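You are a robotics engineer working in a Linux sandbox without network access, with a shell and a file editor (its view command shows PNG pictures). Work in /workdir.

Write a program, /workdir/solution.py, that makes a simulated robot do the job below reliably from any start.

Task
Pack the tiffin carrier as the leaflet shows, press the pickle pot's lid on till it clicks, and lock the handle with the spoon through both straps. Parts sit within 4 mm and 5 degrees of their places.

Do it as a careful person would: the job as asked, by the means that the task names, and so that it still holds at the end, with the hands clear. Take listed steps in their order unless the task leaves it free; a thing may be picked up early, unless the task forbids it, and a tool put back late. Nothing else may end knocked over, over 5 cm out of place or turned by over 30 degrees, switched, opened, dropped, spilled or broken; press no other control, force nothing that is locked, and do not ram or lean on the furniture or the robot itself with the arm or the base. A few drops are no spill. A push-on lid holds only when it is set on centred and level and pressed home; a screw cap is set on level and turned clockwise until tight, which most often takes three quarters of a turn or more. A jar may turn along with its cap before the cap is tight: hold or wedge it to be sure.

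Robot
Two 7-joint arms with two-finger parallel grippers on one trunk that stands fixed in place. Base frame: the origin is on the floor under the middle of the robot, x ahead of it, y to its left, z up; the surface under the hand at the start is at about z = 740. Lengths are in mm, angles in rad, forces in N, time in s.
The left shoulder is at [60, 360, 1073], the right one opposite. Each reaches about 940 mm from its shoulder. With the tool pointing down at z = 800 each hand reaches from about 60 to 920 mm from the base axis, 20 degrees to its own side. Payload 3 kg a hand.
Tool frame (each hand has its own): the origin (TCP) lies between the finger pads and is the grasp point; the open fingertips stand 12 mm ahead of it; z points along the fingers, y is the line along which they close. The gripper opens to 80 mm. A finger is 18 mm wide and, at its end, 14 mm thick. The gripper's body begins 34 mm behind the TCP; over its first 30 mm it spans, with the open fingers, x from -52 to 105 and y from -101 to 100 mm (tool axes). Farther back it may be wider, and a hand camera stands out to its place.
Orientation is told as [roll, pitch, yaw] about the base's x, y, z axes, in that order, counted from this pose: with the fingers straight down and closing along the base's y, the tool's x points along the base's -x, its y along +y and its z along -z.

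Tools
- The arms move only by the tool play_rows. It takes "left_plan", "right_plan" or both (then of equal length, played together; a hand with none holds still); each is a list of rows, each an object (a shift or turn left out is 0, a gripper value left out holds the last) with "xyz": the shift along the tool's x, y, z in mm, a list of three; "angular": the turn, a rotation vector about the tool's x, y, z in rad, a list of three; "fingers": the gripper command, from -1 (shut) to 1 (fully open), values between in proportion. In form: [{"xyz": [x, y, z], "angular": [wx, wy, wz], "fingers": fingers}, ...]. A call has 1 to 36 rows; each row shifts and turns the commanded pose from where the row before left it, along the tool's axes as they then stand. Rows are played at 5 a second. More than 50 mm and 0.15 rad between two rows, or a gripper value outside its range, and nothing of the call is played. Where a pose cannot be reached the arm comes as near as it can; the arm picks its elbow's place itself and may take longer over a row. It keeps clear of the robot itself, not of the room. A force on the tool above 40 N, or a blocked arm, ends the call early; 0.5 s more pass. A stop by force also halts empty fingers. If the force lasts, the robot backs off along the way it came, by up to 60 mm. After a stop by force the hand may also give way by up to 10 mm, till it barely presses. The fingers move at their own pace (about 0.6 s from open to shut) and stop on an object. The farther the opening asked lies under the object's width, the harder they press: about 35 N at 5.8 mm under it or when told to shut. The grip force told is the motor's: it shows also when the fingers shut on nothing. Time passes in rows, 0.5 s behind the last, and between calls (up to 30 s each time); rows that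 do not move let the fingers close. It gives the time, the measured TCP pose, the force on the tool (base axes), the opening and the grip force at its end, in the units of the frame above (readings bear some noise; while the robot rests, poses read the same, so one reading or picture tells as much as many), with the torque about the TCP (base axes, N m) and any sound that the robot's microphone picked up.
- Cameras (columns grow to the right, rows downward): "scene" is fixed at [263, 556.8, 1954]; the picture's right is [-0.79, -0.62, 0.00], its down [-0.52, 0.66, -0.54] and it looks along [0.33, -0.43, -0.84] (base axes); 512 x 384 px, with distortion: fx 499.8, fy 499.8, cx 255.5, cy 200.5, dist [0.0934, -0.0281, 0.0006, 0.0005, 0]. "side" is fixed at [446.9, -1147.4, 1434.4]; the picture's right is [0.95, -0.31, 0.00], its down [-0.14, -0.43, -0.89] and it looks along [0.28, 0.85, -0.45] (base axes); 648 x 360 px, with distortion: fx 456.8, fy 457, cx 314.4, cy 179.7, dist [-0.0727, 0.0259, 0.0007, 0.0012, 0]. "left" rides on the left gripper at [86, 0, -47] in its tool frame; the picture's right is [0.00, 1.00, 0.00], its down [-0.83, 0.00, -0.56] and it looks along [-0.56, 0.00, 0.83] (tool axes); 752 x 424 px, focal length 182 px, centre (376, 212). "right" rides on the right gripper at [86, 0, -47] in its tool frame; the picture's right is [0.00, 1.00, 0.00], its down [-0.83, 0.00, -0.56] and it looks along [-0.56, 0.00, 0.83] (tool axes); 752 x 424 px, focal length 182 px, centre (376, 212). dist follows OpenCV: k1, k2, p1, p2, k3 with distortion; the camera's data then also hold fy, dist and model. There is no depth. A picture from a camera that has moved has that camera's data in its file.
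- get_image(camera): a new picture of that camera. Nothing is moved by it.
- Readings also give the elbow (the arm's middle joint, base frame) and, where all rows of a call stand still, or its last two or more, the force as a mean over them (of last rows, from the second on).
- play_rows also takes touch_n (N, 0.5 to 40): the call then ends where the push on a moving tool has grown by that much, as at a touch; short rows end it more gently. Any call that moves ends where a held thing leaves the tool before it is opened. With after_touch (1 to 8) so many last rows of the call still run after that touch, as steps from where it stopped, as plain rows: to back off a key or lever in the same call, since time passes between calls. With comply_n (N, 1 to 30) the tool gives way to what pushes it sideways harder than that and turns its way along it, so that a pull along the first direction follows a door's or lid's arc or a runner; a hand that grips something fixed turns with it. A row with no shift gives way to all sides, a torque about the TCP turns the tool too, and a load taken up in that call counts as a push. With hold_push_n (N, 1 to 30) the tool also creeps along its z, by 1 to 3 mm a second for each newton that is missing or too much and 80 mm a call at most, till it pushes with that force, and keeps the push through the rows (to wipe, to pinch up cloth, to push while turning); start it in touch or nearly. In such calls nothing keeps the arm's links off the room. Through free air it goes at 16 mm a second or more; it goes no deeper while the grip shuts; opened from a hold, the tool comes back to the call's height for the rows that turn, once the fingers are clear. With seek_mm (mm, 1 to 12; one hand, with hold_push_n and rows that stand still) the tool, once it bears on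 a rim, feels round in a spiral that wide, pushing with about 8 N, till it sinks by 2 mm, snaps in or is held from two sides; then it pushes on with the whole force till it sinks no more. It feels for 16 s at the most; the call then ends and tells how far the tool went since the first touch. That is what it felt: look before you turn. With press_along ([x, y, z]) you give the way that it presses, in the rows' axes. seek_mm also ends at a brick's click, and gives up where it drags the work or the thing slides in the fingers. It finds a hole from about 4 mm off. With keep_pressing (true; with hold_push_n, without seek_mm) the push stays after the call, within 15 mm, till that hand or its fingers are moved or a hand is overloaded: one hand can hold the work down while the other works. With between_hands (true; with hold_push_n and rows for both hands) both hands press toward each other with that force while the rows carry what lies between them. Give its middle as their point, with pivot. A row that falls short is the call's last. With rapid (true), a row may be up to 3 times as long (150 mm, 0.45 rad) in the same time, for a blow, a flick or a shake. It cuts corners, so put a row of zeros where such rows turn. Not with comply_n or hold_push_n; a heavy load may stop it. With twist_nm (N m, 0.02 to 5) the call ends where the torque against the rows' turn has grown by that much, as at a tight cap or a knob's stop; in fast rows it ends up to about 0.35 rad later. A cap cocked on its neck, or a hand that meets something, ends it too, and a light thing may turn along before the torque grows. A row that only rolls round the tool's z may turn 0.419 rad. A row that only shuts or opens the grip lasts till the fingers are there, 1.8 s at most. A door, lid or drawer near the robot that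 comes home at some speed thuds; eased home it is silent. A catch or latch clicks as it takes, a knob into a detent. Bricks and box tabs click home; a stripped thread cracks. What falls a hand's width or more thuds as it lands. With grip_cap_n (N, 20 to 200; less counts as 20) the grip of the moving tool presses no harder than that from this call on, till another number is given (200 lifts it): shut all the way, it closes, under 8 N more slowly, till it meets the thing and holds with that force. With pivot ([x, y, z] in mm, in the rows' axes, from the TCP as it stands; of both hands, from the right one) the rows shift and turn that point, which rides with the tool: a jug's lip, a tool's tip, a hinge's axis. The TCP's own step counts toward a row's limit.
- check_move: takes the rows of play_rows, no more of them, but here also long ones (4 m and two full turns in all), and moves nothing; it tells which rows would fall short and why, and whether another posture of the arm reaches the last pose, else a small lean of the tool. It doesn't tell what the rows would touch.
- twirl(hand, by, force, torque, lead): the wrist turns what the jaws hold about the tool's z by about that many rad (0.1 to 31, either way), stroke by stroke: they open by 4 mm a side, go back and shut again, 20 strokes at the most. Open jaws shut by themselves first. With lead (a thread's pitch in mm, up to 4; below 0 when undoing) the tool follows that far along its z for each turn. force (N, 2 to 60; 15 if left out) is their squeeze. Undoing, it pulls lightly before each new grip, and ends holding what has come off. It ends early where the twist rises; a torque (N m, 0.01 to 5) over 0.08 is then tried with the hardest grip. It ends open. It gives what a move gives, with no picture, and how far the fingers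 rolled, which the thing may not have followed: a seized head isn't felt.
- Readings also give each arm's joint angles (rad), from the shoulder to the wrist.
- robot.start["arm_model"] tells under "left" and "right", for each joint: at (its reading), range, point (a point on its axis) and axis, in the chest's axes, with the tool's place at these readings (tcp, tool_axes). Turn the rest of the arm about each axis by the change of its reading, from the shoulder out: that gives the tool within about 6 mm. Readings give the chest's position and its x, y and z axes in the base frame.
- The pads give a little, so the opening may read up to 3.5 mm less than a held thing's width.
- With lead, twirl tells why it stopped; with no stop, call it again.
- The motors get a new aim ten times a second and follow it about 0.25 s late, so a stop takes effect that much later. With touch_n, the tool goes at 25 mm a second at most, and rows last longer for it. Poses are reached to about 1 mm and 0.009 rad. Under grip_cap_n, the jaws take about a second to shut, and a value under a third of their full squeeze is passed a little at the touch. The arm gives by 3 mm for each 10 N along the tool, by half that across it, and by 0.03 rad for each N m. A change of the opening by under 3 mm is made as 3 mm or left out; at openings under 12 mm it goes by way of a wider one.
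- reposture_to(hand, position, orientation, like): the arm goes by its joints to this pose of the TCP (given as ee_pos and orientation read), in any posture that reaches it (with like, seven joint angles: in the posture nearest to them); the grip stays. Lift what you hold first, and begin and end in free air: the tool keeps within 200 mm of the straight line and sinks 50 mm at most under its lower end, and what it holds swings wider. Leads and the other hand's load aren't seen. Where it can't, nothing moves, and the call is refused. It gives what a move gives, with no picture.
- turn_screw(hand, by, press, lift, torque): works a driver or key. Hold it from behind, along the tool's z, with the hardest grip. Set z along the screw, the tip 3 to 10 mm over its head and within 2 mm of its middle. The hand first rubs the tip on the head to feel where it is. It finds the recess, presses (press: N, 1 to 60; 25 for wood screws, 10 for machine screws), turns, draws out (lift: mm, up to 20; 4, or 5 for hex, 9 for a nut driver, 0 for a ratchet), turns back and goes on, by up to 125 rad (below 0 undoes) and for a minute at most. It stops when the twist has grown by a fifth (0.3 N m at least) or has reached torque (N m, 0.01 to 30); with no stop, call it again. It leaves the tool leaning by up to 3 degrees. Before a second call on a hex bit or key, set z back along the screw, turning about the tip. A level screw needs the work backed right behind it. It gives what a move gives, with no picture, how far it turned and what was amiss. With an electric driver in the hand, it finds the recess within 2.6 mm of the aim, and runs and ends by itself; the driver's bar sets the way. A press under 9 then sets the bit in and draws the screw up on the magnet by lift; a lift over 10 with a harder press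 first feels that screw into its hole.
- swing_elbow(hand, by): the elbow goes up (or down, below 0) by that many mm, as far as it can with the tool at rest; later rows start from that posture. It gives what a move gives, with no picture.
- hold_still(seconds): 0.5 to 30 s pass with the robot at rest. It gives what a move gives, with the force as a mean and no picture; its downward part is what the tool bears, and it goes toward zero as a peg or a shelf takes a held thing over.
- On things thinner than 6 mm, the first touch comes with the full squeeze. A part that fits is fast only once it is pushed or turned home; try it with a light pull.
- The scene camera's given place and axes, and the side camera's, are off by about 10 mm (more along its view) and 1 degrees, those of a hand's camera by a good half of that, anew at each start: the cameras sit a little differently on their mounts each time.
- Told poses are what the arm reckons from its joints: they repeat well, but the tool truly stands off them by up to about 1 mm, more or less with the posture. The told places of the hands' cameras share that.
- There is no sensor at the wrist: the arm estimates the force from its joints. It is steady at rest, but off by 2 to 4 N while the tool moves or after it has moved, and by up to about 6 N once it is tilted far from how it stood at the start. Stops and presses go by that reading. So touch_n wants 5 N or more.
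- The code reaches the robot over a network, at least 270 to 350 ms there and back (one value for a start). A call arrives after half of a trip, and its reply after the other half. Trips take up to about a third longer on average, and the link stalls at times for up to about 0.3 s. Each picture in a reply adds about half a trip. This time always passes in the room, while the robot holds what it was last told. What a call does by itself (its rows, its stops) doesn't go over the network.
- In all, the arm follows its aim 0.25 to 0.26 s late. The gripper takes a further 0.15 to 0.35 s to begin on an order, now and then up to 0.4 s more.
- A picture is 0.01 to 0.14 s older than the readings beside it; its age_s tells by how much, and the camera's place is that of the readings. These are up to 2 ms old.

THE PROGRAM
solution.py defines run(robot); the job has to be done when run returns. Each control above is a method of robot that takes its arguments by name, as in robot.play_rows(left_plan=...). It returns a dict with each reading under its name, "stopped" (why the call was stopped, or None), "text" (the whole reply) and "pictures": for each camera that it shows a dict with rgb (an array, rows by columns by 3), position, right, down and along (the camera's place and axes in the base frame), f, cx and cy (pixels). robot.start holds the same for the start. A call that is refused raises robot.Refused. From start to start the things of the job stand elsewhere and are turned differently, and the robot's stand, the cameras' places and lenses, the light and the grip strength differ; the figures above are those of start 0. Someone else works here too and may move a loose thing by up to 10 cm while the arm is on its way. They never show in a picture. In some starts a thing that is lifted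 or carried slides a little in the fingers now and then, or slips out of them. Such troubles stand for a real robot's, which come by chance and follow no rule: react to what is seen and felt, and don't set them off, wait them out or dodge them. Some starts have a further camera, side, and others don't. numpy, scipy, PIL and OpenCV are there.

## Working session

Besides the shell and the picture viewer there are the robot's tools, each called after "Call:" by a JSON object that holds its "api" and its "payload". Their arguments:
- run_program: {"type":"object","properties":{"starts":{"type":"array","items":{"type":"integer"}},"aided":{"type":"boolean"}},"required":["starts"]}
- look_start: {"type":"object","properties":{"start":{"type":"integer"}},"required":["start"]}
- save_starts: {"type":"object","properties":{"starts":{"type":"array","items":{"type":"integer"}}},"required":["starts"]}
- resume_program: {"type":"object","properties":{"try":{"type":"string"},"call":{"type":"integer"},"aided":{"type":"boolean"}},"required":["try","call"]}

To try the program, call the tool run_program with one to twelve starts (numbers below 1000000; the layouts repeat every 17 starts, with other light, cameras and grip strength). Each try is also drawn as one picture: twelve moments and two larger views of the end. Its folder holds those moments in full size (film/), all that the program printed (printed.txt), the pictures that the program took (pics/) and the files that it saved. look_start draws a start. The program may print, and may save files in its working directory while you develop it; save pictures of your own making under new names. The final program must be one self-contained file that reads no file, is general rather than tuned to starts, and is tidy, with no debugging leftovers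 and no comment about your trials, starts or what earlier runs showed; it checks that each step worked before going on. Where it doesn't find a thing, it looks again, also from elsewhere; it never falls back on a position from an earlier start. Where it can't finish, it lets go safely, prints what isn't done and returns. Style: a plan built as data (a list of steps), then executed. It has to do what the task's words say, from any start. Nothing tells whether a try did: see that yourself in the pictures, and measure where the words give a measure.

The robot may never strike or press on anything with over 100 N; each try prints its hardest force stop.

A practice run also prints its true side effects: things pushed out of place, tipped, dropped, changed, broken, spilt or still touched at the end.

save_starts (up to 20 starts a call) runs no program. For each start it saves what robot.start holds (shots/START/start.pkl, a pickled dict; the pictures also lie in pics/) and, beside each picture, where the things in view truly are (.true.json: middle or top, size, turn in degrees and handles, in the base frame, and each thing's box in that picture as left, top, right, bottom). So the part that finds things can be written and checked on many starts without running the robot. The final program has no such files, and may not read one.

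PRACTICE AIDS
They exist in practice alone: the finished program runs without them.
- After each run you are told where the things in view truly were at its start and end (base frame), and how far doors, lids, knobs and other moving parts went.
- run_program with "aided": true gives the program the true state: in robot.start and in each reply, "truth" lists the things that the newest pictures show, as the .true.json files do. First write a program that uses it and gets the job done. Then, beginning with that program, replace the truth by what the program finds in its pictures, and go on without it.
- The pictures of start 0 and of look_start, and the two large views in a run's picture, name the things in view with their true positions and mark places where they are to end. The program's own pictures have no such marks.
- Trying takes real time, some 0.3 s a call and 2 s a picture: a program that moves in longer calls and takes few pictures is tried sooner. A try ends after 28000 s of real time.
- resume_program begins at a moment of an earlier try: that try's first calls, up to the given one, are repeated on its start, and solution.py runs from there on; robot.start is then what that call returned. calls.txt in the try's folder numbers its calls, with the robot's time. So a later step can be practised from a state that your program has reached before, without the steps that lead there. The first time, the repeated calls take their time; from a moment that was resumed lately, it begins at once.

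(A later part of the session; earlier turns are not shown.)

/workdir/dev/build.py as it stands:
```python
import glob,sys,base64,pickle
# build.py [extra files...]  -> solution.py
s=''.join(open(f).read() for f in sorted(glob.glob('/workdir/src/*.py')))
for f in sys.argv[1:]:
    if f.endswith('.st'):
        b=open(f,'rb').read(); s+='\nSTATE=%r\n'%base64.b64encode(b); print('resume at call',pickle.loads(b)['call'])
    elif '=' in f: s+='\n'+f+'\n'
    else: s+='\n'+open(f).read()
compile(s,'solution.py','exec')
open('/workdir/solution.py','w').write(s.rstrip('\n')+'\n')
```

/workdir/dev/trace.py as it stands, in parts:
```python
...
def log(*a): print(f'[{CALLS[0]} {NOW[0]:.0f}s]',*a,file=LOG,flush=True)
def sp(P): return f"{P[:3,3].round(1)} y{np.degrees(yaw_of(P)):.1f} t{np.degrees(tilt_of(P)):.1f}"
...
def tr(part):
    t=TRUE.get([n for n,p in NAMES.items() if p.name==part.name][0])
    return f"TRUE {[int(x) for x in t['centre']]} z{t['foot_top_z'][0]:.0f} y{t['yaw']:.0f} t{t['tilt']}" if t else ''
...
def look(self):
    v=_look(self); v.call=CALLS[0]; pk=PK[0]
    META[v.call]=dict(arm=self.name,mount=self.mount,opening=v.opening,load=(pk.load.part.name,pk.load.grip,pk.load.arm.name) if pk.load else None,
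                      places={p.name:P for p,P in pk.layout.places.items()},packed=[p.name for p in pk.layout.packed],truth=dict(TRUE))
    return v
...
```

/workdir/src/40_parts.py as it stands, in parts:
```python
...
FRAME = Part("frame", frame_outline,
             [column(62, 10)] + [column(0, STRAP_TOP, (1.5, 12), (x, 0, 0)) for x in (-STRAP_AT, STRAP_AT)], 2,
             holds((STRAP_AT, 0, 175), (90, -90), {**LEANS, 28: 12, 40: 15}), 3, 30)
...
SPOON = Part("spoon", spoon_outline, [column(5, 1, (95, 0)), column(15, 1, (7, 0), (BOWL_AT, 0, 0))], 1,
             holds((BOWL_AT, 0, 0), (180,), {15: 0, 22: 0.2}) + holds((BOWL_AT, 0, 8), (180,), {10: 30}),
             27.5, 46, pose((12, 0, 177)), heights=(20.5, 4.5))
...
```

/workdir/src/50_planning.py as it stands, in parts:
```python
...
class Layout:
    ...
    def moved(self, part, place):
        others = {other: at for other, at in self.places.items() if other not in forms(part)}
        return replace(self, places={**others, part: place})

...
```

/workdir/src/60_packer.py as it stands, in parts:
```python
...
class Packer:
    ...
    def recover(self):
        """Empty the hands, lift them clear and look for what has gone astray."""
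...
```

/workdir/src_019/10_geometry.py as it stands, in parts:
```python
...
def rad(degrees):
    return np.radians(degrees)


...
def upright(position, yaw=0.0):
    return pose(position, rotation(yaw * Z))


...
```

```bash
cd /workdir && ls runs/048_start200012/pics | grep json | sort -n | tail -75 | tr '\n' ' '; cat runs/048_start200012/pics/$(ls runs/048_start200012/pics | grep json | sort -n | tail -1); cat src/25_calibration.py | head -60
```

```text
323_right.json 325_right.json 330_right.json 332_right.json 334_right.json 337_right.json 340_right.json 342_right.json 346_right.json 348_right.json 350_right.json 352_right.json 354_right.json 356_right.json 362_right.json 364_right.json 366_right.json 369_right.json 371_right.json 373_right.json 377_right.json 387_right.json 389_right.json 391_right.json 394_right.json 396_right.json 398_right.json 404_right.json 406_right.json 408_right.json 411_right.json 413_right.json 415_right.json 421_right.json 423_right.json 425_right.json 428_right.json 430_right.json 432_right.json 438_right.json 440_right.json 442_right.json 445_right.json 447_right.json 449_right.json 454_right.json 456_right.json 459_right.json 462_right.json 464_right.json 466_right.json 471_right.json 473_right.json 475_right.json 478_right.json 481_right.json 483_right.json 488_right.json 490_right.json 492_right.json 495_right.json 497_right.json 499_right.json 505_right.json 507_right.json 509_right.json 512_right.json 514_right.json 516_right.json 521_right.json 523_right.json 525_right.json 529_right.json 531_right.json 533_right.json {"position": [597.3, -248.5, 785.9], "right": [-0.9989, 0.0458, -0.0013], "down": [0.032, 0.7169, 0.6964], "along": [0.0329, 0.6957, -0.7176], "f": 182.5, "cx": 376.0, "cy": 212.0, "age_s": 0.039}# ----------------------------------------------------------------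 hand cameras

def told_shift(views, readings):
    """By how much the views' tool poses lie beside those that the arm has read, in the tool's axes.

    The readings bear a small bias in the base's axes, so a shift of that size counts as none.
    """
    terms = [np.c_[tool[:3, :3], np.eye(3)] for tool in readings] + [0.3 * np.eye(3, 6, 3)]
    offsets = [(view.tool - tool)[:3, 3] for view, tool in zip(views, readings)] + [np.zeros(3)]
    shift = np.linalg.lstsq(np.vstack(terms), np.concatenate(offsets), rcond=None)[0][:3]
    return shift * (norm(shift) > 1.5)


def finger_edges(opening):
    """Edges of the fingers' bright side faces, in the tool's frame."""
    white = dict(contrast=1, layer="grey", spacing=1.0)
    result = []
    for side in (-1, 1):
        def at(x, y, z):
            return x, side * (opening / 2 + y), z
        result += [line(at(9, 9.42, -3), at(9, 9.42, 8.5), -side * Y, **white),
                   line(at(9, 14.51, -3), at(9, 14.51, 8.5), side * Y, **white),
                   line(at(9, 10.8, 10.43), at(9, 13, 10.43), Z, weight=2, **white),
                   line(at(10.5, 15.64, -7), at(10.5, 24.27, -20), side * Y, **white),
                   line(at(10.5, 25.5, -23), at(10.5, 25.5, -28), side * Y, **white),
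                   line(at(10.5, 15, -30.14), at(10.5, 25, -30.14), -Z, **white)]
    return result


def features(view):
    grey = cv2.createCLAHE(2.0, (6, 4)).apply(cv2.cvtColor(view.rgb, cv2.COLOR_RGB2GRAY))
    free = 255 - 255 * cv2.dilate(view.cover(), np.ones((45, 45), np.uint8))
    sift = cv2.SIFT_create(2500, contrastThreshold=0.02, enable_precise_upscale=True)
    marks, looks = sift.detectAndCompute(grey, free)
    if looks is None:
        return np.zeros((0, 2)), np.zeros(0), np.zeros((0, 128), np.float32)
    return (np.array([mark.pt for mark in marks]), np.array([mark.size for mark in marks]),
            np.sqrt(looks / looks.sum(1, keepdims=True)))


def matched_rays(views):
    """Pairs of rays to one spot of the room: view numbers, both rays and a weight."""
    found = [features(view) for view in views]
    pairs = []
    for i, j in itertools.combinations(range(len(views)), 2):
        (uv_i, size_i, look_i), (uv_j, size_j, look_j) = found[i], found[j]
        if norm(views[i].eye - views[j].eye) < 40 or min(len(uv_i), len(uv_j)) < 2:
            continue
        alike = look_i @ look_j.T
        rows, partner = np.arange(len(uv_i)), alike.argmax(1)
        mutual = alike.argmax(0)[partner] == rows
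        second, first = np.sort(np.partition(alike, -2, axis=1)[:, -2:], axis=1).T
        ray_i, ray_j = views[i].rays(uv_i), views[j].rays(uv_j[partner])
        a, b = unit(ray_i) @ views[i].camera[:3, :3].T, unit(ray_j) @ views[j].camera[:3, :3].T
        base, across = views[j].eye - views[i].eye, np.cross(a, b)
        meet_ahead = np.all([np.sum(np.cross(base, ray) * across, 1) > 200 * norm(across) ** 2 for ray in (a, b)], 0)
        good = mutual & (1 - first < 0.64 * (1 - second)) & (np.abs(across @ unit(base)) < 0.06) & meet_ahead
        weight = 1 / np.maximum(1, np.maximum(size_i, size_j[partner]) / 3)
        pairs.append(np.column_stack([rows * 0 + i, rows * 0 + j, ray_i, ray_j, weight])[good])
    return np.vstack(pairs) if pairs else np.zeros((0, 9))
```

```bash
cd /workdir && cat > dev/pre_lean.py <<'EOF'
AT=342
PRE='''
for a in pk.arms: a.look()
t=TRUE['tiffin frame']; log('frame',t)
pk.layout=pk.layout.moved(FRAME,upright((*t['centre'][:2],740),rad(t['yaw'])))
pk.astray=[SPOON]; pk.setbacks=1
pk.recover()
log('spoon at',sp(pk.layout.places[SPOON]),tr(SPOON))
'''
EOF
python3 dev/build.py dev/trace.py runs/049_start200012/state_10.st dev/pre_lean.py
```

```text
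resume at call 407
```

Call:
{"api": "resume_program", "payload": {"try": "048_start200012", "call": 342, "aided": true}}

```text
start 200012: the program ran to its end; ended at 679 s after 93 calls; force stops 0; side effects: none; picture: runs/050_start200012/film.png
truly, at the start (base frame, mm): tiffin frame middle [730.0, 1.0, 837.0], turned -57.0 degrees; chicken rice tin middle [658.0, 214.0, 766.0], turned -37.0 degrees; curry tin middle [790.0, -207.0, 766.0], turned 178.0 degrees; salad tin middle [919.0, 189.0, 766.0], turned -147.0 degrees; pickle pot middle [846.0, 370.0, 754.0], turned 6.0 degrees; tiffin lid middle [653.0, -184.0, 754.0], turned 3.0 degrees; tiffin handle middle [639.0, -366.0, 765.0], turned 53.0 degrees; tiffin spoon middle [584.0, -2.0, 759.0], turned -79.0 degrees; pickle pot lid middle [708.0, 347.0, 746.0], turned 91.0 degrees; spoon rest middle [584.0, -2.0, 749.0], turned -79.0 degrees
truly, at the end (base frame, mm): tiffin frame middle [706.0, 24.0, 837.0], turned -111.0 degrees; chicken rice tin middle [707.0, 23.0, 770.0], turned -127.0 degrees; curry tin middle [707.0, 24.0, 816.0], turned -134.0 degrees; salad tin middle [707.0, 24.0, 862.0], turned -96.0 degrees; pickle pot middle [706.0, 24.0, 860.0], turned -64.0 degrees; tiffin lid middle [707.0, 25.0, 896.0], turned 13.0 degrees; tiffin handle middle [706.0, 24.0, 935.0], turned 70.0 degrees; tiffin spoon middle [702.0, 13.0, 915.0], turned -110.0 degrees; pickle pot lid middle [706.0, 24.0, 872.0], turned 25.0 degrees
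done
```

```bash
cd /workdir && cut -c1-220 runs/050_start200012/log.txt
```

```text
[343 0s]    MOVED tiffin spoon [584.0, -2.0, 759.0] [605.0, -76.0, 756.0] yaw -79.0 -93.0 tilt 9
[344 0s] frame {'name': 'tiffin frame', 'centre': [706.0, 24.0, 837.0], 'size': [124.0, 124.0, 195.0], 'yaw': -111.0, 'tilt': 0, 'foot_top_z': [740.0, 935.0]}
[353 563s]  detect spoon [605.  -74.2 759.2] y-95.3 t0.0 0.56/261 TRUE [605, -76, 756] z738 y-93 t9
[353 563s]  detect spoon [607.3 -76.1 750.3] y-94.5 t0.0 0.56/264 TRUE [605, -76, 756] z738 y-93 t9
[353 563s]    as_it_lies spoon d [ 2.6  0.5 -2.1] [1.2 8.5 2.6] 1.00/471 [605.2 -76.8 758.4] y-92.6 t8.6 TRUE [605, -76, 756] z738 y-93 t9
[353 563s]    as_it_lies spoon d [-0.   0.1 -1.5] [0.  0.  0.1] 0.56/262 [605.1 -74.2 759. ] y-95.3 t0.0 TRUE [605, -76, 756] z738 y-93 t9
[353 563s] spoon at [605.2 -76.8 758.4] y-92.6 t8.6 TRUE [605, -76, 756] z738 y-93 t9
[353 563s] ===== 10 lock the handle with the spoon through both straps
[353 563s] TAKE spoon right lean 10.0 cost 33.6 to [701.7  12.8 917. ] y-111.0 t0.0
[356 569s]    take spoon d [ 0.2 -0.1 -0.2] [-0.8 -0.2 -0.1] 1.00/157 [605.1 -77.  758.2] y-92.7 t8.3 TRUE [605, -76, 756] z738 y-93 t9
[358 572s]    take spoon d [ 0.1  0.1 -0.1] [-2.  0. -0.] 1.00/314 [605.2 -77.  758.3] y-92.7 t8.4 TRUE [605, -76, 756] z738 y-93 t9
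[360 575s]    take spoon d [-0.1 -0.1 -0.3] [-0.7  0.1  0. ] 0.97/458 [605.1 -76.9 758.2] y-92.7 t8.7 TRUE [605, -76, 756] z738 y-93 t9
[366 584s]    gauge outline d [1.7 0.7 1.1] [0.  0.  0.5] 0.75/153 [706.   22.1 741.1] y-110.5 t0.0 TRUE [706, 24, 837] z740 y-111 t0
[372 595s]    watch head d [-2.8  0.8 -0.5] [0.  0.  0.2] 0.63/629 [707.7  24.5 739.5] y-110.3 t0.0 
[372 595s]    watch straps d [0.2 0.  0. ] [0.  0.  0.1] 0.87/229 [707.6  24.3 739.5] y-110.2 t0.0 
[373 595s]    watch spoon d [-1.1 -0.2 -2.1] [ 0.2  0.1 -0. ] 0.73/229 [ 643.4 -145.1  915.9] y-110.4 t0.2 
[378 601s]    watch head d [-0.3  0.1 -0. ] [ 0.   0.  -0.2] 0.63/630 [707.8  24.5 739.4] y-110.4 t0.0 
[378 601s]    watch straps d [0.2 0.  0. ] [0. 0. 0.] 0.85/228 [707.8  24.4 739.4] y-110.4 t0.0 
[379 601s]    watch spoon d [-1.6  0.5  0.1] [0.1 0.1 0.5] 0.66/210 [ 646.6 -143.6  918.1] y-109.9 t0.4 
[384 608s]    watch head d [ 0.  -0.1 -0.1] [0.  0.  0.1] 0.62/630 [707.7  24.4 739.4] y-110.3 t0.0 
[384 608s]    watch straps d [0.1 0.  0. ] [0.  0.  0.1] 0.89/234 [707.6  24.2 739.4] y-110.2 t0.0 
[385 608s]    watch spoon d [-0.1 -0.3  0. ] [0.2 0.  0. ] 0.70/220 [ 645.2 -143.9  917.7] y-110.4 t0.3 
[385 608s]    carrier head d [-0.5  0.   0. ] [0. 0. 0.] 0.61/311 [707.8  24.7 739.4] y-110.2 t0.0 
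[388 611s]    carrier head d [-0.2 -0.   0. ] [0. 0. 0.] 0.61/311 [707.7  24.4 739.4] y-110.2 t0.0 
[391 615s]    carrier head d [-0.2  0.   0. ] [0. 0. 0.] 0.61/308 [707.7  24.4 739.4] y-110.2 t0.0 
[394 618s]    carrier head d [-0.2  0.   0. ] [0. 0. 0.] 0.61/306 [707.7  24.4 739.4] y-110.2 t0.0 
[397 622s]    carrier head d [-0.2  0.   0. ] [0. 0. 0.] 0.60/307 [707.7  24.4 739.4] y-110.2 t0.0 
[400 627s]    carrier head d [-0.1  0.   0. ] [0. 0. 0.] 0.61/312 [707.7  24.3 739.4] y-110.2 t0.0 
[403 632s]    carrier head d [-0.1  0.   0. ] [0. 0. 0.] 0.62/314 [707.7  24.3 739.4] y-110.2 t0.0 
[406 635s]    carrier head d [-0. -0.  0.] [0. 0. 0.] 0.61/310 [707.6  24.3 739.4] y-110.2 t0.0 
[409 638s]    carrier head d [-0.3  0.   0. ] [0. 0. 0.] 0.57/297 [707.7  24.5 739.4] y-110.2 t0.0 
[412 642s]    carrier head d [-0.2  0.   0. ] [0. 0. 0.] 0.57/297 [707.7  24.4 739.4] y-110.2 t0.0 
[414 648s]    MOVED tiffin spoon [701.0, 12.0, 916.0] [701.0, 11.0, 915.0] yaw -110.0 -110.0 tilt 0
[417 652s] ===== 11 see that the spoon lies in its place
[421 655s]    settle head d [-1.3  0.1  0.6] [0.  0.  0.2] 0.52/537 [706.6  23.3 740.6] y-110.3 t0.0 TRUE [701, 11, 915] z912 y-110 t0
[421 655s]    settle bowl d [ 1.6 -0.2 -0.1] [0. 0. 0.] 0.82/72 [701.7  10.6 917.5] y-110.3 t0.0 TRUE [701, 11, 915] z912 y-110 t0
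[432 672s]    settle head d [-1.3 -0.1  0.7] [0.  0.  0.3] 0.54/540 [706.4  23.4 740.7] y-110.2 t0.0 TRUE [702, 13, 915] z912 y-110 t0
[432 672s]    settle bowl d [ 0.  -0.2 -0.4] [0. 0. 0.] 0.82/72 [702.   12.2 917.3] y-110.2 t0.0 TRUE [702, 13, 915] z912 y-110 t0
[433 674s] ===== 12 take the hands away
[435 679s] DONE
```

View /workdir/runs/050_start200012/film.png

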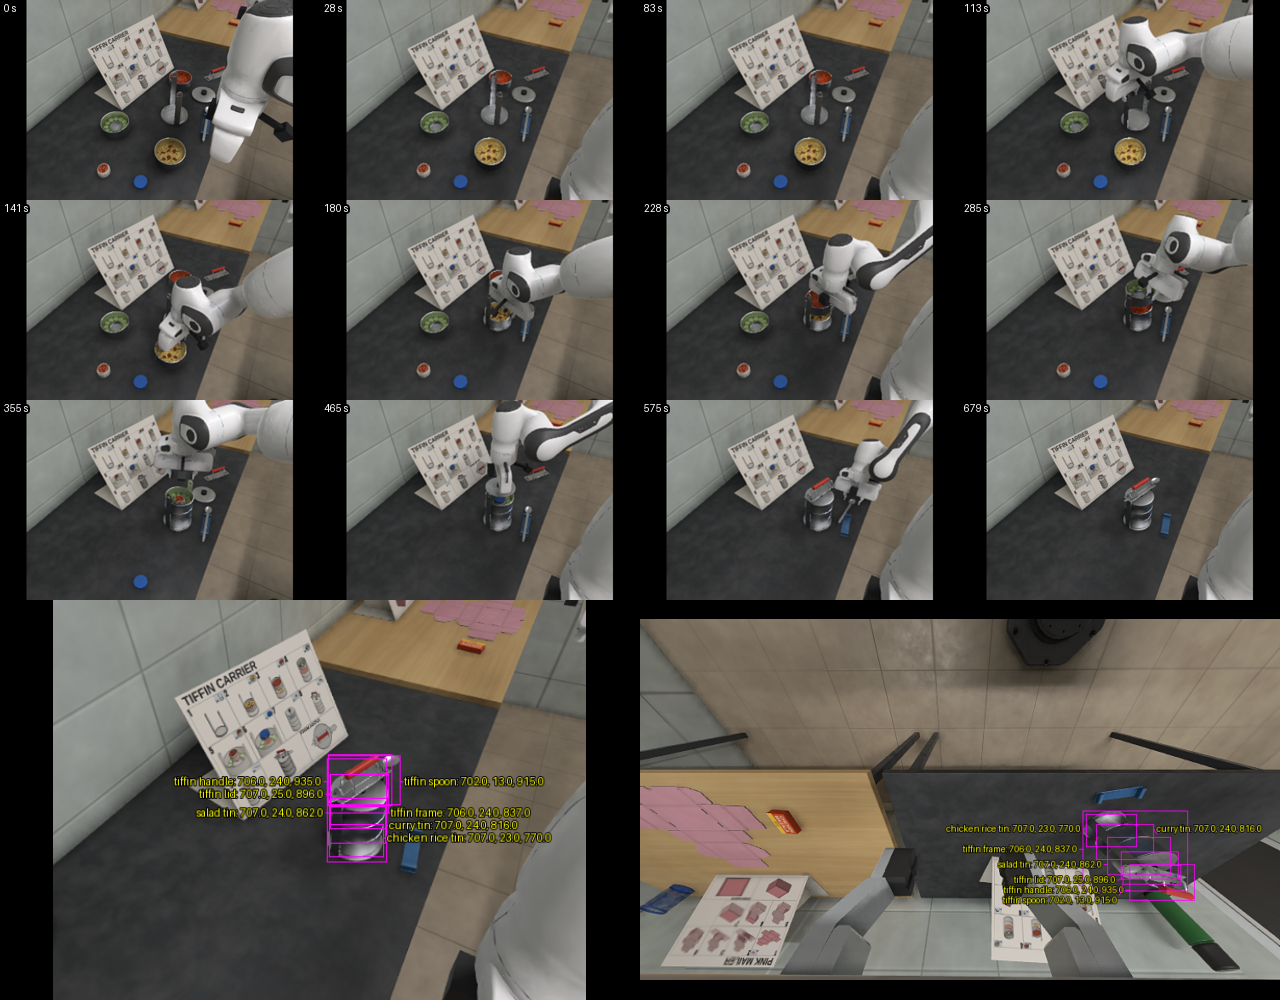

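```bash
cd /workdir && python3 dev/build.py && awk 'length>120' solution.py | wc -l && cp solution.py dev/clean_051.py && diff dev/clean_048.py solution.py; python3 -m pyflakes solution.py 2>&1 | head; grep -n "open(\|pickle\.\|truth" solution.py
```

```text
0
1101a1102,1109
> def as_it_lies(part, outline, views, level):
>     """A fallen part may lean on something: its leaning pose if the views bear that out far better, else level."""
>     play = table_play(part)
>     leaning = fit_pose(outline, views, level, (6, 6, 8, 0.1, 0.15, play[5]), (10, 6, 3, 1.5, 1.5))
>     better = leaning.share > fit_pose(outline, views, level, play).share + 0.15
>     return leaning.place if better and tilt_of(leaning.place) > rad(3) else level
> 
> 
1657c1665,1668
<             self.layout = self.layout.moved(*max(found, key=lambda find: find[0])[1:])
---
>             _, form, place = max(found, key=lambda find: find[0])
>             if fallen:
>                 place = as_it_lies(form, self.outline(form), nearest_views(chart.views, place[:3, 3]), place)
>             self.layout = self.layout.moved(form, place)
1701c1712,1713
<         play = (6, 6, 2, *[0.04 * self.layout.in_frame(part, place)] * 2, 0 if part.turns == ROUND else 0.08)
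---
>         askew = self.layout.in_frame(part, place) or tilt_of(place) > rad(1)
>         play = (6, 6, 2, *[0.04 * askew] * 2, 0 if part.turns == ROUND else 0.08)
python3.13: No module named pyflakes
```

Call:
{"api": "run_program", "payload": {"starts": [300000,300001,300002,300003,300004,300005,300006,300007,300008,300009,300010,300011]}}

```text
start 300000: the program ran to its end; ended at 645 s after 409 calls; force stops 0; side effects: none; picture: runs/051_start300000/film.png
truly, at the start (base frame, mm): tiffin frame middle [814.0, 30.0, 837.0], turned 44.0 degrees; chicken rice tin middle [664.0, 269.0, 766.0], turned -92.0 degrees; curry tin middle [808.0, -133.0, 766.0], turned 179.0 degrees; salad tin middle [825.0, 258.0, 766.0], turned -179.0 degrees; pickle pot middle [683.0, 490.0, 754.0], turned -124.0 degrees; tiffin lid middle [612.0, -159.0, 754.0], turned -90.0 degrees; tiffin handle middle [720.0, -372.0, 765.0], turned -80.0 degrees; tiffin spoon middle [605.0, 94.0, 759.0], turned -110.0 degrees; pickle pot lid middle [589.0, 429.0, 746.0], turned -44.0 degrees; spoon rest middle [605.0, 94.0, 749.0], turned -110.0 degrees
truly, at the end (base frame, mm): tiffin frame middle [725.0, 85.0, 837.0], turned 70.0 degrees; chicken rice tin middle [726.0, 85.0, 770.0], turned 158.0 degrees; curry tin middle [725.0, 86.0, 816.0], turned 161.0 degrees; salad tin middle [725.0, 85.0, 862.0], turned 131.0 degrees; pickle pot middle [725.0, 86.0, 860.0], turned 155.0 degrees; tiffin lid middle [726.0, 86.0, 896.0], turned -121.0 degrees; tiffin handle middle [725.0, 84.0, 935.0], turned 70.0 degrees; tiffin spoon middle [721.0, 73.0, 915.0], turned -110.0 degrees; pickle pot lid middle [725.0, 86.0, 872.0], turned -124.0 degrees
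Trying to set the curry tin on the rice tin: a move ended early (stopped in row 11 (right hand): the held thing left the tool; the commanded pose is now the measured one).
The tiffin carrier is packed and locked.

start 300001: the program ran to its end; ended at 656 s after 406 calls; force stops 0; side effects: none; picture: runs/051_start300001/film.png
truly, at the start (base frame, mm): tiffin frame middle [802.0, -85.0, 837.0], turned -75.0 degrees; chicken rice tin middle [676.0, 281.0, 766.0], turned -172.0 degrees; curry tin middle [804.0, -369.0, 766.0], turned -65.0 degrees; salad tin middle [737.0, 72.0, 766.0], turned 177.0 degrees; pickle pot middle [791.0, 230.0, 754.0], turned 23.0 degrees; tiffin lid middle [627.0, -173.0, 754.0], turned -108.0 degrees; tiffin handle middle [619.0, -311.0, 765.0], turned 11.0 degrees; tiffin spoon middle [596.0, 22.0, 759.0], turned -101.0 degrees; pickle pot lid middle [630.0, 420.0, 746.0], turned -74.0 degrees; spoon rest middle [596.0, 22.0, 749.0], turned -101.0 degrees
truly, at the end (base frame, mm): tiffin frame middle [756.0, -86.0, 837.0], turned -90.0 degrees; chicken rice tin middle [756.0, -87.0, 770.0], turned 99.0 degrees; curry tin middle [756.0, -85.0, 816.0], turned 25.0 degrees; salad tin middle [757.0, -85.0, 862.0], turned 178.0 degrees; pickle pot middle [758.0, -86.0, 860.0], turned 24.0 degrees; tiffin lid middle [757.0, -86.0, 896.0], turned -88.0 degrees; tiffin handle middle [756.0, -86.0, 935.0], turned 90.0 degrees; tiffin spoon middle [755.0, -97.0, 915.0], turned -89.0 degrees; pickle pot lid middle [758.0, -86.0, 872.0], turned -144.0 degrees
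The tiffin carrier is packed and locked.

start 300002: the program ran to its end; ended at 612 s after 405 calls; force stops 0; side effects: none; picture: runs/051_start300002/film.png
truly, at the start (base frame, mm): tiffin frame middle [751.0, 225.0, 837.0], turned -89.0 degrees; chicken rice tin middle [653.0, 412.0, 766.0], turned -87.0 degrees; curry tin middle [839.0, 6.0, 766.0], turned -26.0 degrees; salad tin middle [808.0, 395.0, 766.0], turned 25.0 degrees; pickle pot middle [665.0, 519.0, 754.0], turned -1.0 degrees; tiffin lid middle [614.0, -17.0, 754.0], turned -80.0 degrees; tiffin handle middle [760.0, -194.0, 765.0], turned 125.0 degrees; tiffin spoon middle [610.0, 189.0, 759.0], turned -106.0 degrees; pickle pot lid middle [750.0, 573.0, 746.0], turned -47.0 degrees; spoon rest middle [610.0, 189.0, 749.0], turned -106.0 degrees
truly, at the end (base frame, mm): tiffin frame middle [726.0, 225.0, 837.0], turned -111.0 degrees; chicken rice tin middle [726.0, 225.0, 770.0], turned -38.0 degrees; curry tin middle [727.0, 225.0, 816.0], turned -167.0 degrees; salad tin middle [728.0, 225.0, 862.0], turned -65.0 degrees; pickle pot middle [728.0, 225.0, 860.0], turned 19.0 degrees; tiffin lid middle [726.0, 226.0, 896.0], turned -20.0 degrees; tiffin handle middle [726.0, 225.0, 935.0], turned -110.0 degrees; tiffin spoon middle [722.0, 214.0, 915.0], turned -110.0 degrees; pickle pot lid middle [728.0, 225.0, 872.0], turned -37.0 degrees
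The tiffin carrier is packed and locked.

start 300003: the program ran to its end; ended at 679 s after 444 calls; force stops 0; side effects: none; picture: runs/051_start300003/film.png
truly, at the start (base frame, mm): tiffin frame middle [772.0, 64.0, 837.0], turned -90.0 degrees; chicken rice tin middle [642.0, 296.0, 766.0], turned 104.0 degrees; curry tin middle [791.0, -137.0, 766.0], turned -91.0 degrees; salad tin middle [848.0, 328.0, 766.0], turned -77.0 degrees; pickle pot middle [846.0, 468.0, 754.0], turned -64.0 degrees; tiffin lid middle [627.0, -119.0, 754.0], turned -166.0 degrees; tiffin handle middle [659.0, -332.0, 765.0], turned -72.0 degrees; tiffin spoon middle [585.0, 98.0, 759.0], turned -76.0 degrees; pickle pot lid middle [743.0, 465.0, 746.0], turned 8.0 degrees; spoon rest middle [585.0, 98.0, 749.0], turned -76.0 degrees
truly, at the end (base frame, mm): tiffin frame middle [675.0, 126.0, 837.0], turned -110.0 degrees; chicken rice tin middle [675.0, 126.0, 770.0], turned 4.0 degrees; curry tin middle [675.0, 126.0, 816.0], turned -40.0 degrees; salad tin middle [675.0, 126.0, 862.0], turned 172.0 degrees; pickle pot middle [675.0, 125.0, 860.0], turned 109.0 degrees; tiffin lid middle [674.0, 127.0, 896.0], turned -96.0 degrees; tiffin handle middle [674.0, 125.0, 935.0], turned 70.0 degrees; tiffin spoon middle [671.0, 115.0, 915.0], turned -110.0 degrees; pickle pot lid middle [675.0, 125.0, 872.0], turned 27.0 degrees
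Trying to set the pickle pot in the salad tin: the pickle pot is not where it was.
The tiffin carrier is packed and locked.

start 300004: the program ran to its end; ended at 595 s after 405 calls; force stops 0; side effects: none; picture: runs/051_start300004/film.png
truly, at the start (base frame, mm): tiffin frame middle [775.0, -163.0, 837.0], turned -8.0 degrees; chicken rice tin middle [652.0, 23.0, 766.0], turned -63.0 degrees; curry tin middle [843.0, -380.0, 766.0], turned 13.0 degrees; salad tin middle [825.0, 30.0, 766.0], turned 60.0 degrees; pickle pot middle [604.0, 157.0, 754.0], turned -136.0 degrees; tiffin lid middle [670.0, -384.0, 754.0], turned -12.0 degrees; tiffin handle middle [648.0, -578.0, 765.0], turned 160.0 degrees; tiffin spoon middle [655.0, -192.0, 759.0], turned -87.0 degrees; pickle pot lid middle [685.0, 263.0, 746.0], turned 37.0 degrees; spoon rest middle [655.0, -192.0, 749.0], turned -87.0 degrees
truly, at the end (base frame, mm): tiffin frame middle [736.0, -92.0, 837.0], turned -91.0 degrees; chicken rice tin middle [736.0, -91.0, 770.0], turned -13.0 degrees; curry tin middle [736.0, -92.0, 816.0], turned 72.0 degrees; salad tin middle [736.0, -92.0, 862.0], turned 50.0 degrees; pickle pot middle [736.0, -92.0, 860.0], turned -127.0 degrees; tiffin lid middle [736.0, -91.0, 896.0], turned 38.0 degrees; tiffin handle middle [737.0, -91.0, 935.0], turned -90.0 degrees; tiffin spoon middle [735.0, -102.0, 915.0], turned -90.0 degrees; pickle pot lid middle [736.0, -92.0, 872.0], turned -13.0 degrees
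Trying to slip the handle over both straps: the handle is not where it was.
The tiffin carrier is packed and locked.

start 300005: the program ran to its end; ended at 583 s after 378 calls; force stops 0; side effects: none; picture: runs/051_start300005/film.png
truly, at the start (base frame, mm): tiffin frame middle [813.0, 85.0, 837.0], turned -96.0 degrees; chicken rice tin middle [581.0, 283.0, 766.0], turned -84.0 degrees; curry tin middle [831.0, -162.0, 766.0], turned -132.0 degrees; salad tin middle [840.0, 252.0, 766.0], turned -111.0 degrees; pickle pot middle [691.0, 276.0, 754.0], turned 40.0 degrees; tiffin lid middle [636.0, -198.0, 754.0], turned -78.0 degrees; tiffin handle middle [656.0, -354.0, 765.0], turned -78.0 degrees; tiffin spoon middle [627.0, 18.0, 759.0], turned -116.0 degrees; pickle pot lid middle [734.0, 414.0, 746.0], turned 4.0 degrees; spoon rest middle [627.0, 18.0, 749.0], turned -116.0 degrees
truly, at the end (base frame, mm): tiffin frame middle [723.0, -19.0, 837.0], turned -109.0 degrees; chicken rice tin middle [724.0, -19.0, 770.0], turned 177.0 degrees; curry tin middle [724.0, -19.0, 816.0], turned -172.0 degrees; salad tin middle [723.0, -19.0, 862.0], turned -170.0 degrees; pickle pot middle [723.0, -19.0, 860.0], turned -19.0 degrees; tiffin lid middle [722.0, -20.0, 896.0], turned -77.0 degrees; tiffin handle middle [723.0, -20.0, 935.0], turned 72.0 degrees; tiffin spoon middle [718.0, -31.0, 915.0], turned -108.0 degrees; pickle pot lid middle [723.0, -19.0, 872.0], turned -64.0 degrees
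The tiffin carrier is packed and locked.

start 300006: the program ran to its end; ended at 623 s after 418 calls; force stops 0; side effects: none; picture: runs/051_start300006/film.png
truly, at the start (base frame, mm): tiffin frame middle [730.0, 1.0, 837.0], turned -57.0 degrees; chicken rice tin middle [658.0, 214.0, 766.0], turned -37.0 degrees; curry tin middle [790.0, -207.0, 766.0], turned 178.0 degrees; salad tin middle [919.0, 189.0, 766.0], turned -147.0 degrees; pickle pot middle [846.0, 370.0, 754.0], turned 6.0 degrees; tiffin lid middle [653.0, -184.0, 754.0], turned 3.0 degrees; tiffin handle middle [639.0, -367.0, 765.0], turned 53.0 degrees; tiffin spoon middle [584.0, -2.0, 759.0], turned -79.0 degrees; pickle pot lid middle [709.0, 347.0, 746.0], turned 91.0 degrees; spoon rest middle [584.0, -2.0, 749.0], turned -79.0 degrees
truly, at the end (base frame, mm): tiffin frame middle [667.0, 62.0, 837.0], turned -110.0 degrees; chicken rice tin middle [666.0, 61.0, 770.0], turned -97.0 degrees; curry tin middle [667.0, 61.0, 816.0], turned -133.0 degrees; salad tin middle [666.0, 63.0, 862.0], turned -86.0 degrees; pickle pot middle [666.0, 62.0, 860.0], turned -64.0 degrees; tiffin lid middle [666.0, 62.0, 896.0], turned 13.0 degrees; tiffin handle middle [666.0, 60.0, 935.0], turned 70.0 degrees; tiffin spoon middle [663.0, 50.0, 915.0], turned -111.0 degrees
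The tiffin carrier is packed and locked.

start 300007: the program ran to its end; ended at 706 s after 458 calls; force stops 0; side effects: none; picture: runs/051_start300007/film.png
truly, at the start (base frame, mm): tiffin frame middle [809.0, 120.0, 837.0], turned -46.0 degrees; chicken rice tin middle [626.0, 280.0, 766.0], turned 94.0 degrees; curry tin middle [907.0, -106.0, 766.0], turned -104.0 degrees; salad tin middle [952.0, 286.0, 766.0], turned -91.0 degrees; pickle pot middle [776.0, 446.0, 754.0], turned 22.0 degrees; tiffin lid middle [670.0, -316.0, 754.0], turned 147.0 degrees; tiffin handle middle [815.0, -334.0, 765.0], turned -65.0 degrees; tiffin spoon middle [669.0, -93.0, 759.0], turned -93.0 degrees; pickle pot lid middle [679.0, 439.0, 746.0], turned -140.0 degrees; spoon rest middle [669.0, -93.0, 749.0], turned -93.0 degrees
truly, at the end (base frame, mm): tiffin frame middle [650.0, 84.0, 837.0], turned -110.0 degrees; chicken rice tin middle [650.0, 83.0, 770.0], turned -6.0 degrees; curry tin middle [650.0, 84.0, 816.0], turned -108.0 degrees; salad tin middle [651.0, 83.0, 862.0], turned 29.0 degrees; pickle pot middle [650.0, 84.0, 860.0], turned -58.0 degrees; tiffin lid middle [650.0, 83.0, 896.0], turned -178.0 degrees; tiffin handle middle [650.0, 82.0, 935.0], turned 69.0 degrees; tiffin spoon middle [645.0, 71.0, 915.0], turned -110.0 degrees; pickle pot lid middle [650.0, 84.0, 872.0], turned 112.0 degrees
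Trying to lay the pot's lid on the pot: a move ended early (stopped in row 14 (left hand): the held thing left the tool; the commanded pose is now the measured one).
The tiffin carrier is packed and locked.

start 300008: the program ran to its end; ended at 413 s after 220 calls; force stops 0; side effects: none; picture: runs/051_start300008/film.png
truly, at the start (base frame, mm): tiffin frame middle [749.0, 50.0, 837.0], turned 66.0 degrees; chicken rice tin middle [634.0, 248.0, 766.0], turned 124.0 degrees; curry tin middle [797.0, -173.0, 766.0], turned 77.0 degrees; salad tin middle [829.0, 277.0, 766.0], turned -107.0 degrees; pickle pot middle [602.0, 460.0, 754.0], turned 25.0 degrees; tiffin lid middle [629.0, -179.0, 754.0], turned -63.0 degrees; tiffin handle middle [728.0, -387.0, 765.0], turned 34.0 degrees; tiffin spoon middle [586.0, 28.0, 759.0], turned -119.0 degrees; pickle pot lid middle [801.0, 435.0, 746.0], turned 59.0 degrees; spoon rest middle [586.0, 28.0, 749.0], turned -119.0 degrees
truly, at the end (base frame, mm): tiffin frame middle [749.0, 50.0, 837.0], turned 66.0 degrees; chicken rice tin middle [750.0, 49.0, 770.0], turned 34.0 degrees; curry tin middle [749.0, 50.0, 816.0], turned 115.0 degrees; salad tin middle [749.0, 50.0, 862.0], turned 180.0 degrees; pickle pot middle [749.0, 51.0, 860.0], turned -63.0 degrees; tiffin lid middle [629.0, -179.0, 754.0], turned -63.0 degrees; tiffin handle middle [728.0, -387.0, 765.0], turned 34.0 degrees; tiffin spoon middle [586.0, 28.0, 759.0], turned -119.0 degrees; pickle pot lid middle [797.0, 128.0, 746.0], turned -14.0 degrees
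Trying to lay the pot's lid on the pot: a move ended early (stopped in row 20 (left hand): the held thing left the tool; the commanded pose is now the measured one).
Trying to lay the pot's lid on the pot: no arm can get at the fallen pot lid.
Trying to lay the pot's lid on the pot: no arm can get at the fallen pot lid.
Trying to lay the pot's lid on the pot: no arm can get at the fallen pot lid.
Trying to lay the pot's lid on the pot: no arm can get at the fallen pot lid.
Trying to lay the pot's lid on the pot: no arm can get at the fallen pot lid.
Trying to lay the pot's lid on the pot: no arm can get at the fallen pot lid.
Trying to lay the pot's lid on the pot: no arm can get at the fallen pot lid.
Trying to lay the pot's lid on the pot: no arm can get at the fallen pot lid.
Trying to lay the pot's lid on the pot: no arm can get at the fallen pot lid.
Not done: lay the pot's lid on the pot; press the pot's lid on till it clicks; lay the tiffin lid on the salad tin; slip the handle over both straps; lock the handle with the spoon through both straps; see that the spoon lies in its place; take the hands away.

start 300009: the program ran to its end; ended at 584 s after 379 calls; force stops 0; side effects: none; picture: runs/051_start300009/film.png
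truly, at the start (base frame, mm): tiffin frame middle [756.0, 14.0, 837.0], turned 147.0 degrees; chicken rice tin middle [676.0, 271.0, 766.0], turned 82.0 degrees; curry tin middle [807.0, -190.0, 766.0], turned 98.0 degrees; salad tin middle [838.0, 246.0, 766.0], turned -13.0 degrees; pickle pot middle [695.0, 158.0, 754.0], turned -98.0 degrees; tiffin lid middle [639.0, -206.0, 754.0], turned 158.0 degrees; tiffin handle middle [679.0, -446.0, 765.0], turned 130.0 degrees; tiffin spoon middle [599.0, 66.0, 759.0], turned -70.0 degrees; pickle pot lid middle [819.0, 363.0, 746.0], turned 119.0 degrees; spoon rest middle [599.0, 66.0, 749.0], turned -70.0 degrees
truly, at the end (base frame, mm): tiffin frame middle [782.0, 76.0, 837.0], turned 89.0 degrees; chicken rice tin middle [782.0, 77.0, 770.0], turned 4.0 degrees; curry tin middle [782.0, 76.0, 816.0], turned 168.0 degrees; salad tin middle [780.0, 76.0, 862.0], turned -46.0 degrees; pickle pot middle [780.0, 77.0, 860.0], turned -140.0 degrees; tiffin lid middle [781.0, 76.0, 896.0], turned -125.0 degrees; tiffin handle middle [781.0, 75.0, 935.0], turned -90.0 degrees; tiffin spoon middle [781.0, 64.0, 915.0], turned -91.0 degrees; pickle pot lid middle [780.0, 77.0, 872.0], turned 68.0 degrees
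The tiffin carrier is packed and locked.

start 300010: the program ran to its end; ended at 579 s after 381 calls; force stops 0; side effects: none; picture: runs/051_start300010/film.png
truly, at the start (base frame, mm): tiffin frame middle [819.0, 104.0, 837.0], turned 45.0 degrees; chicken rice tin middle [639.0, 364.0, 766.0], turned 105.0 degrees; curry tin middle [750.0, -137.0, 766.0], turned 176.0 degrees; salad tin middle [806.0, 282.0, 766.0], turned -103.0 degrees; pickle pot middle [741.0, 516.0, 754.0], turned -30.0 degrees; tiffin lid middle [595.0, -100.0, 754.0], turned 118.0 degrees; tiffin handle middle [812.0, -325.0, 765.0], turned 60.0 degrees; tiffin spoon middle [559.0, 169.0, 759.0], turned -85.0 degrees; pickle pot lid middle [676.0, 205.0, 746.0], turned -98.0 degrees; spoon rest middle [559.0, 169.0, 749.0], turned -85.0 degrees
truly, at the end (base frame, mm): tiffin frame middle [737.0, 94.0, 837.0], turned 71.0 degrees; chicken rice tin middle [737.0, 94.0, 770.0], turned 7.0 degrees; curry tin middle [737.0, 94.0, 816.0], turned -122.0 degrees; salad tin middle [737.0, 95.0, 862.0], turned -161.0 degrees; pickle pot middle [737.0, 94.0, 860.0], turned -108.0 degrees; tiffin lid middle [736.0, 94.0, 896.0], turned 88.0 degrees; tiffin handle middle [736.0, 93.0, 935.0], turned 72.0 degrees; tiffin spoon middle [733.0, 82.0, 915.0], turned -108.0 degrees; pickle pot lid middle [737.0, 94.0, 872.0], turned -137.0 degrees
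The tiffin carrier is packed and locked.

start 300011: the program ran to its end; ended at 1932 s after 879 calls; force stops 0; side effects: none; picture: runs/051_start300011/film.png
truly, at the start (base frame, mm): tiffin frame middle [787.0, 135.0, 837.0], turned 98.0 degrees; chicken rice tin middle [631.0, 234.0, 766.0], turned -170.0 degrees; curry tin middle [830.0, -79.0, 766.0], turned -32.0 degrees; salad tin middle [916.0, 312.0, 766.0], turned -8.0 degrees; pickle pot middle [825.0, 441.0, 754.0], turned -177.0 degrees; tiffin lid middle [654.0, -221.0, 754.0], turned 119.0 degrees; tiffin handle middle [760.0, -416.0, 765.0], turned 136.0 degrees; tiffin spoon middle [585.0, 27.0, 759.0], turned -110.0 degrees; pickle pot lid middle [580.0, 385.0, 746.0], turned 40.0 degrees; spoon rest middle [585.0, 27.0, 749.0], turned -110.0 degrees
truly, at the end (base frame, mm): tiffin frame middle [702.0, 100.0, 837.0], turned 69.0 degrees; chicken rice tin middle [702.0, 99.0, 770.0], turned 99.0 degrees; curry tin middle [700.0, 100.0, 816.0], turned -63.0 degrees; salad tin middle [700.0, 99.0, 862.0], turned 23.0 degrees; pickle pot middle [701.0, 100.0, 860.0], turned 101.0 degrees; tiffin lid middle [700.0, 101.0, 896.0], turned -42.0 degrees; tiffin handle middle [806.0, -172.0, 755.0], turned -170.0 degrees; tiffin spoon middle [585.0, 27.0, 759.0], turned -110.0 degrees; pickle pot lid middle [701.0, 100.0, 872.0], turned -28.0 degrees
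Trying to slip the handle over both straps: a move ended early (stopped in row 14 (right hand): the held thing left the tool; the commanded pose is now the measured one).
Trying to slip the handle over both straps: the handle is not to be seen.
Trying to slip the handle over both straps: the handle is not to be seen.
Trying to slip the handle over both straps: the handle is not to be seen.
Trying to slip the handle over both straps: the handle is not to be seen.
Trying to slip the handle over both straps: the handle is not to be seen.
Trying to slip the handle over both straps: the handle is not to be seen.
Trying to slip the handle over both straps: the handle is not where it was.
Trying to slip the handle over both straps: the handle is not to be seen.
Trying to slip the handle over both straps: the handle is not to be seen.
Not done: slip the handle over both straps; lock the handle with the spoon through both straps; see that the spoon lies in its place; take the hands away.
```

```bash
cd /workdir && for s in 300008 300011; do ls runs/051_start$s/pics | grep json | sort -n | tr '\n' ' ' | sed 's/.json//g; s/_left/L/g; s/_right/R/g' | tail -c 1100; echo; done; cat dev/lib.py
```

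```text
000L 000R 000_scene 000_side 003L 006L 008L 011L 013L 016L 020R 023R 025R 028R 030R 033R 038L 041L 043L 048L 051L 053L 055L 058L 060L 062L 065L 067L 070L 076L 078L 080L 085R 088R 090R 094R 097R 099R 102R 104R 106R 108R 111R 113R 115R 121R 123R 125R 130L 132L 135L 139L 141L 144L 146L 148L 150L 152L 155L 157L 162L 164L 167L 170L 172L 175L 179L 181L 183L 186L 188L 190L 192L 194L 196L 202L 204L 206L 209L 212L 214L 218L 228L 230L 232L 
350R 352R 354R 359L 361L 363L 366L 368L 370L 375R 377R 379R 382R 384R 386R 391L 393L 395L 398L 400L 402L 407R 409R 411R 414R 416R 418R 424R 426R 428R 432L 434L 436L 440L 442L 444L 448R 450R 452R 455R 457R 460R 464L 466L 468L 471L 474L 476L 480R 482R 484R 487R 489R 491R 497R 499R 501R 505L 507L 509L 512L 514L 516L 522R 524R 526R 529R 531R 533R 538L 540L 542L 545L 547L 549L 553R 555R 557R 560R 562R 565R 570R 572R 574R 578L 580L 582L 586L 588L 590L 594R 596R 598R 601R 603R 605R 611L 613L 615L 618L 620L 622L 626R 628R 630R 633R 635R 637R 643R 645R 647R 651L 653L 655L 658L 660L 662L 667R 669R 672R 675R 677R 679R 683L 685L 687L 690L 692L 694L 699R 701R 703R 706R 708R 710R 715R 717R 719R 724L 726L 728L 731L 733L 735L 739R 741R 743R 746R 748R 750R 756L 758L 760L 763L 765L 767L 771R 773R 775R 778R 780R 782R 788R 790R 792R 795R 800R 802R 804R 808L 810L 812L 815L 817L 819L 825R 827R 829R 832R 834R 836R 840L 842L 844L 847L 849L 851L 855R 857R 860R 863R 865R 867R 872R 874R 876R 880L 882L 884L 887L 889L 891L 895R 898R 900R 903R 905R 907R 911L 913L 915L 918L 920L 922L 926R 928R 930R 933R 935R 937R 
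import glob,pickle,sys,time,json
for _f in sorted(glob.glob('/workdir/src/*.py')):
    exec(compile(open(_f).read(),_f,'exec'))
View.__init__.__defaults__=(NOMINAL_MOUNT,80.0,NOMINAL_MOUNT)
np.set_printoptions(precision=3,suppress=True,linewidth=200)
def mount_of(x): return nudged(NOMINAL_MOUNT,np.r_[x[:3],np.array(x[3:6])/100])
def rect(v,T,xr,yr,k,gamma=0.7,grid=10):
    A,B=np.meshgrid(np.arange(*xr,1/k),np.arange(yr[1],yr[0],-1/k))
    uv=v.project(carry(T,np.stack([A,B,0*A],-1)))
    im=sample(v.rgb,uv)[:,:,::-1]
    im=np.ascontiguousarray((255*(im/255.)**gamma).astype(np.uint8))
    if grid:
        for x in np.arange(np.ceil(xr[0]/grid)*grid,xr[1],grid):
            c=int(round((x-xr[0])*k)); im[::6,c]=(0,255,0) if x else (0,0,255); cv2.putText(im,'%g'%x,(c+1,10),0,0.33,(0,255,255),1)
        for y in np.arange(np.ceil(yr[0]/grid)*grid,yr[1],grid):
            c=min(int(round((yr[1]-y)*k)),im.shape[0]-1); im[c,::6]=(0,255,0) if y else (0,0,255); cv2.putText(im,'%g'%y,(0,c-1),0,0.33,(0,255,255),1)
    return im
def tile(ims,cols,out='/workdir/view/a.png'):
    h=max(i.shape[0] for i in ims); w=max(i.shape[1] for i in ims); rows=(len(ims)+cols-1)//cols
    M=np.zeros((rows*h,cols*w,3),np.uint8)
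    for k,i in enumerate(ims): M[k//cols*h:k//cols*h+i.shape[0],k%cols*w:k%cols*w+i.shape[1]]=i
    cv2.imwrite(out,M)
def load(f):
    v=View.__new__(View); v.__dict__={'load':[],**pickle.load(open(f,'rb'))}; return v
def state(f):
    st=pickle.load(open(f,'rb')); B={p.name:p for p in [FRAME,LEAFLET]+CONTENTS}; arms=[]
    for d in st['arms']:
        a=Arm.__new__(Arm); a.__dict__.update(d); arms.append(a)
    d=st['L']; return arms,Layout(d['table'],{B[n]:P for n,P in d['places'].items()},tuple(B[n] for n in d['packed']),[Solid(**f) for f in d['fixtures']],d['worktop'])
```

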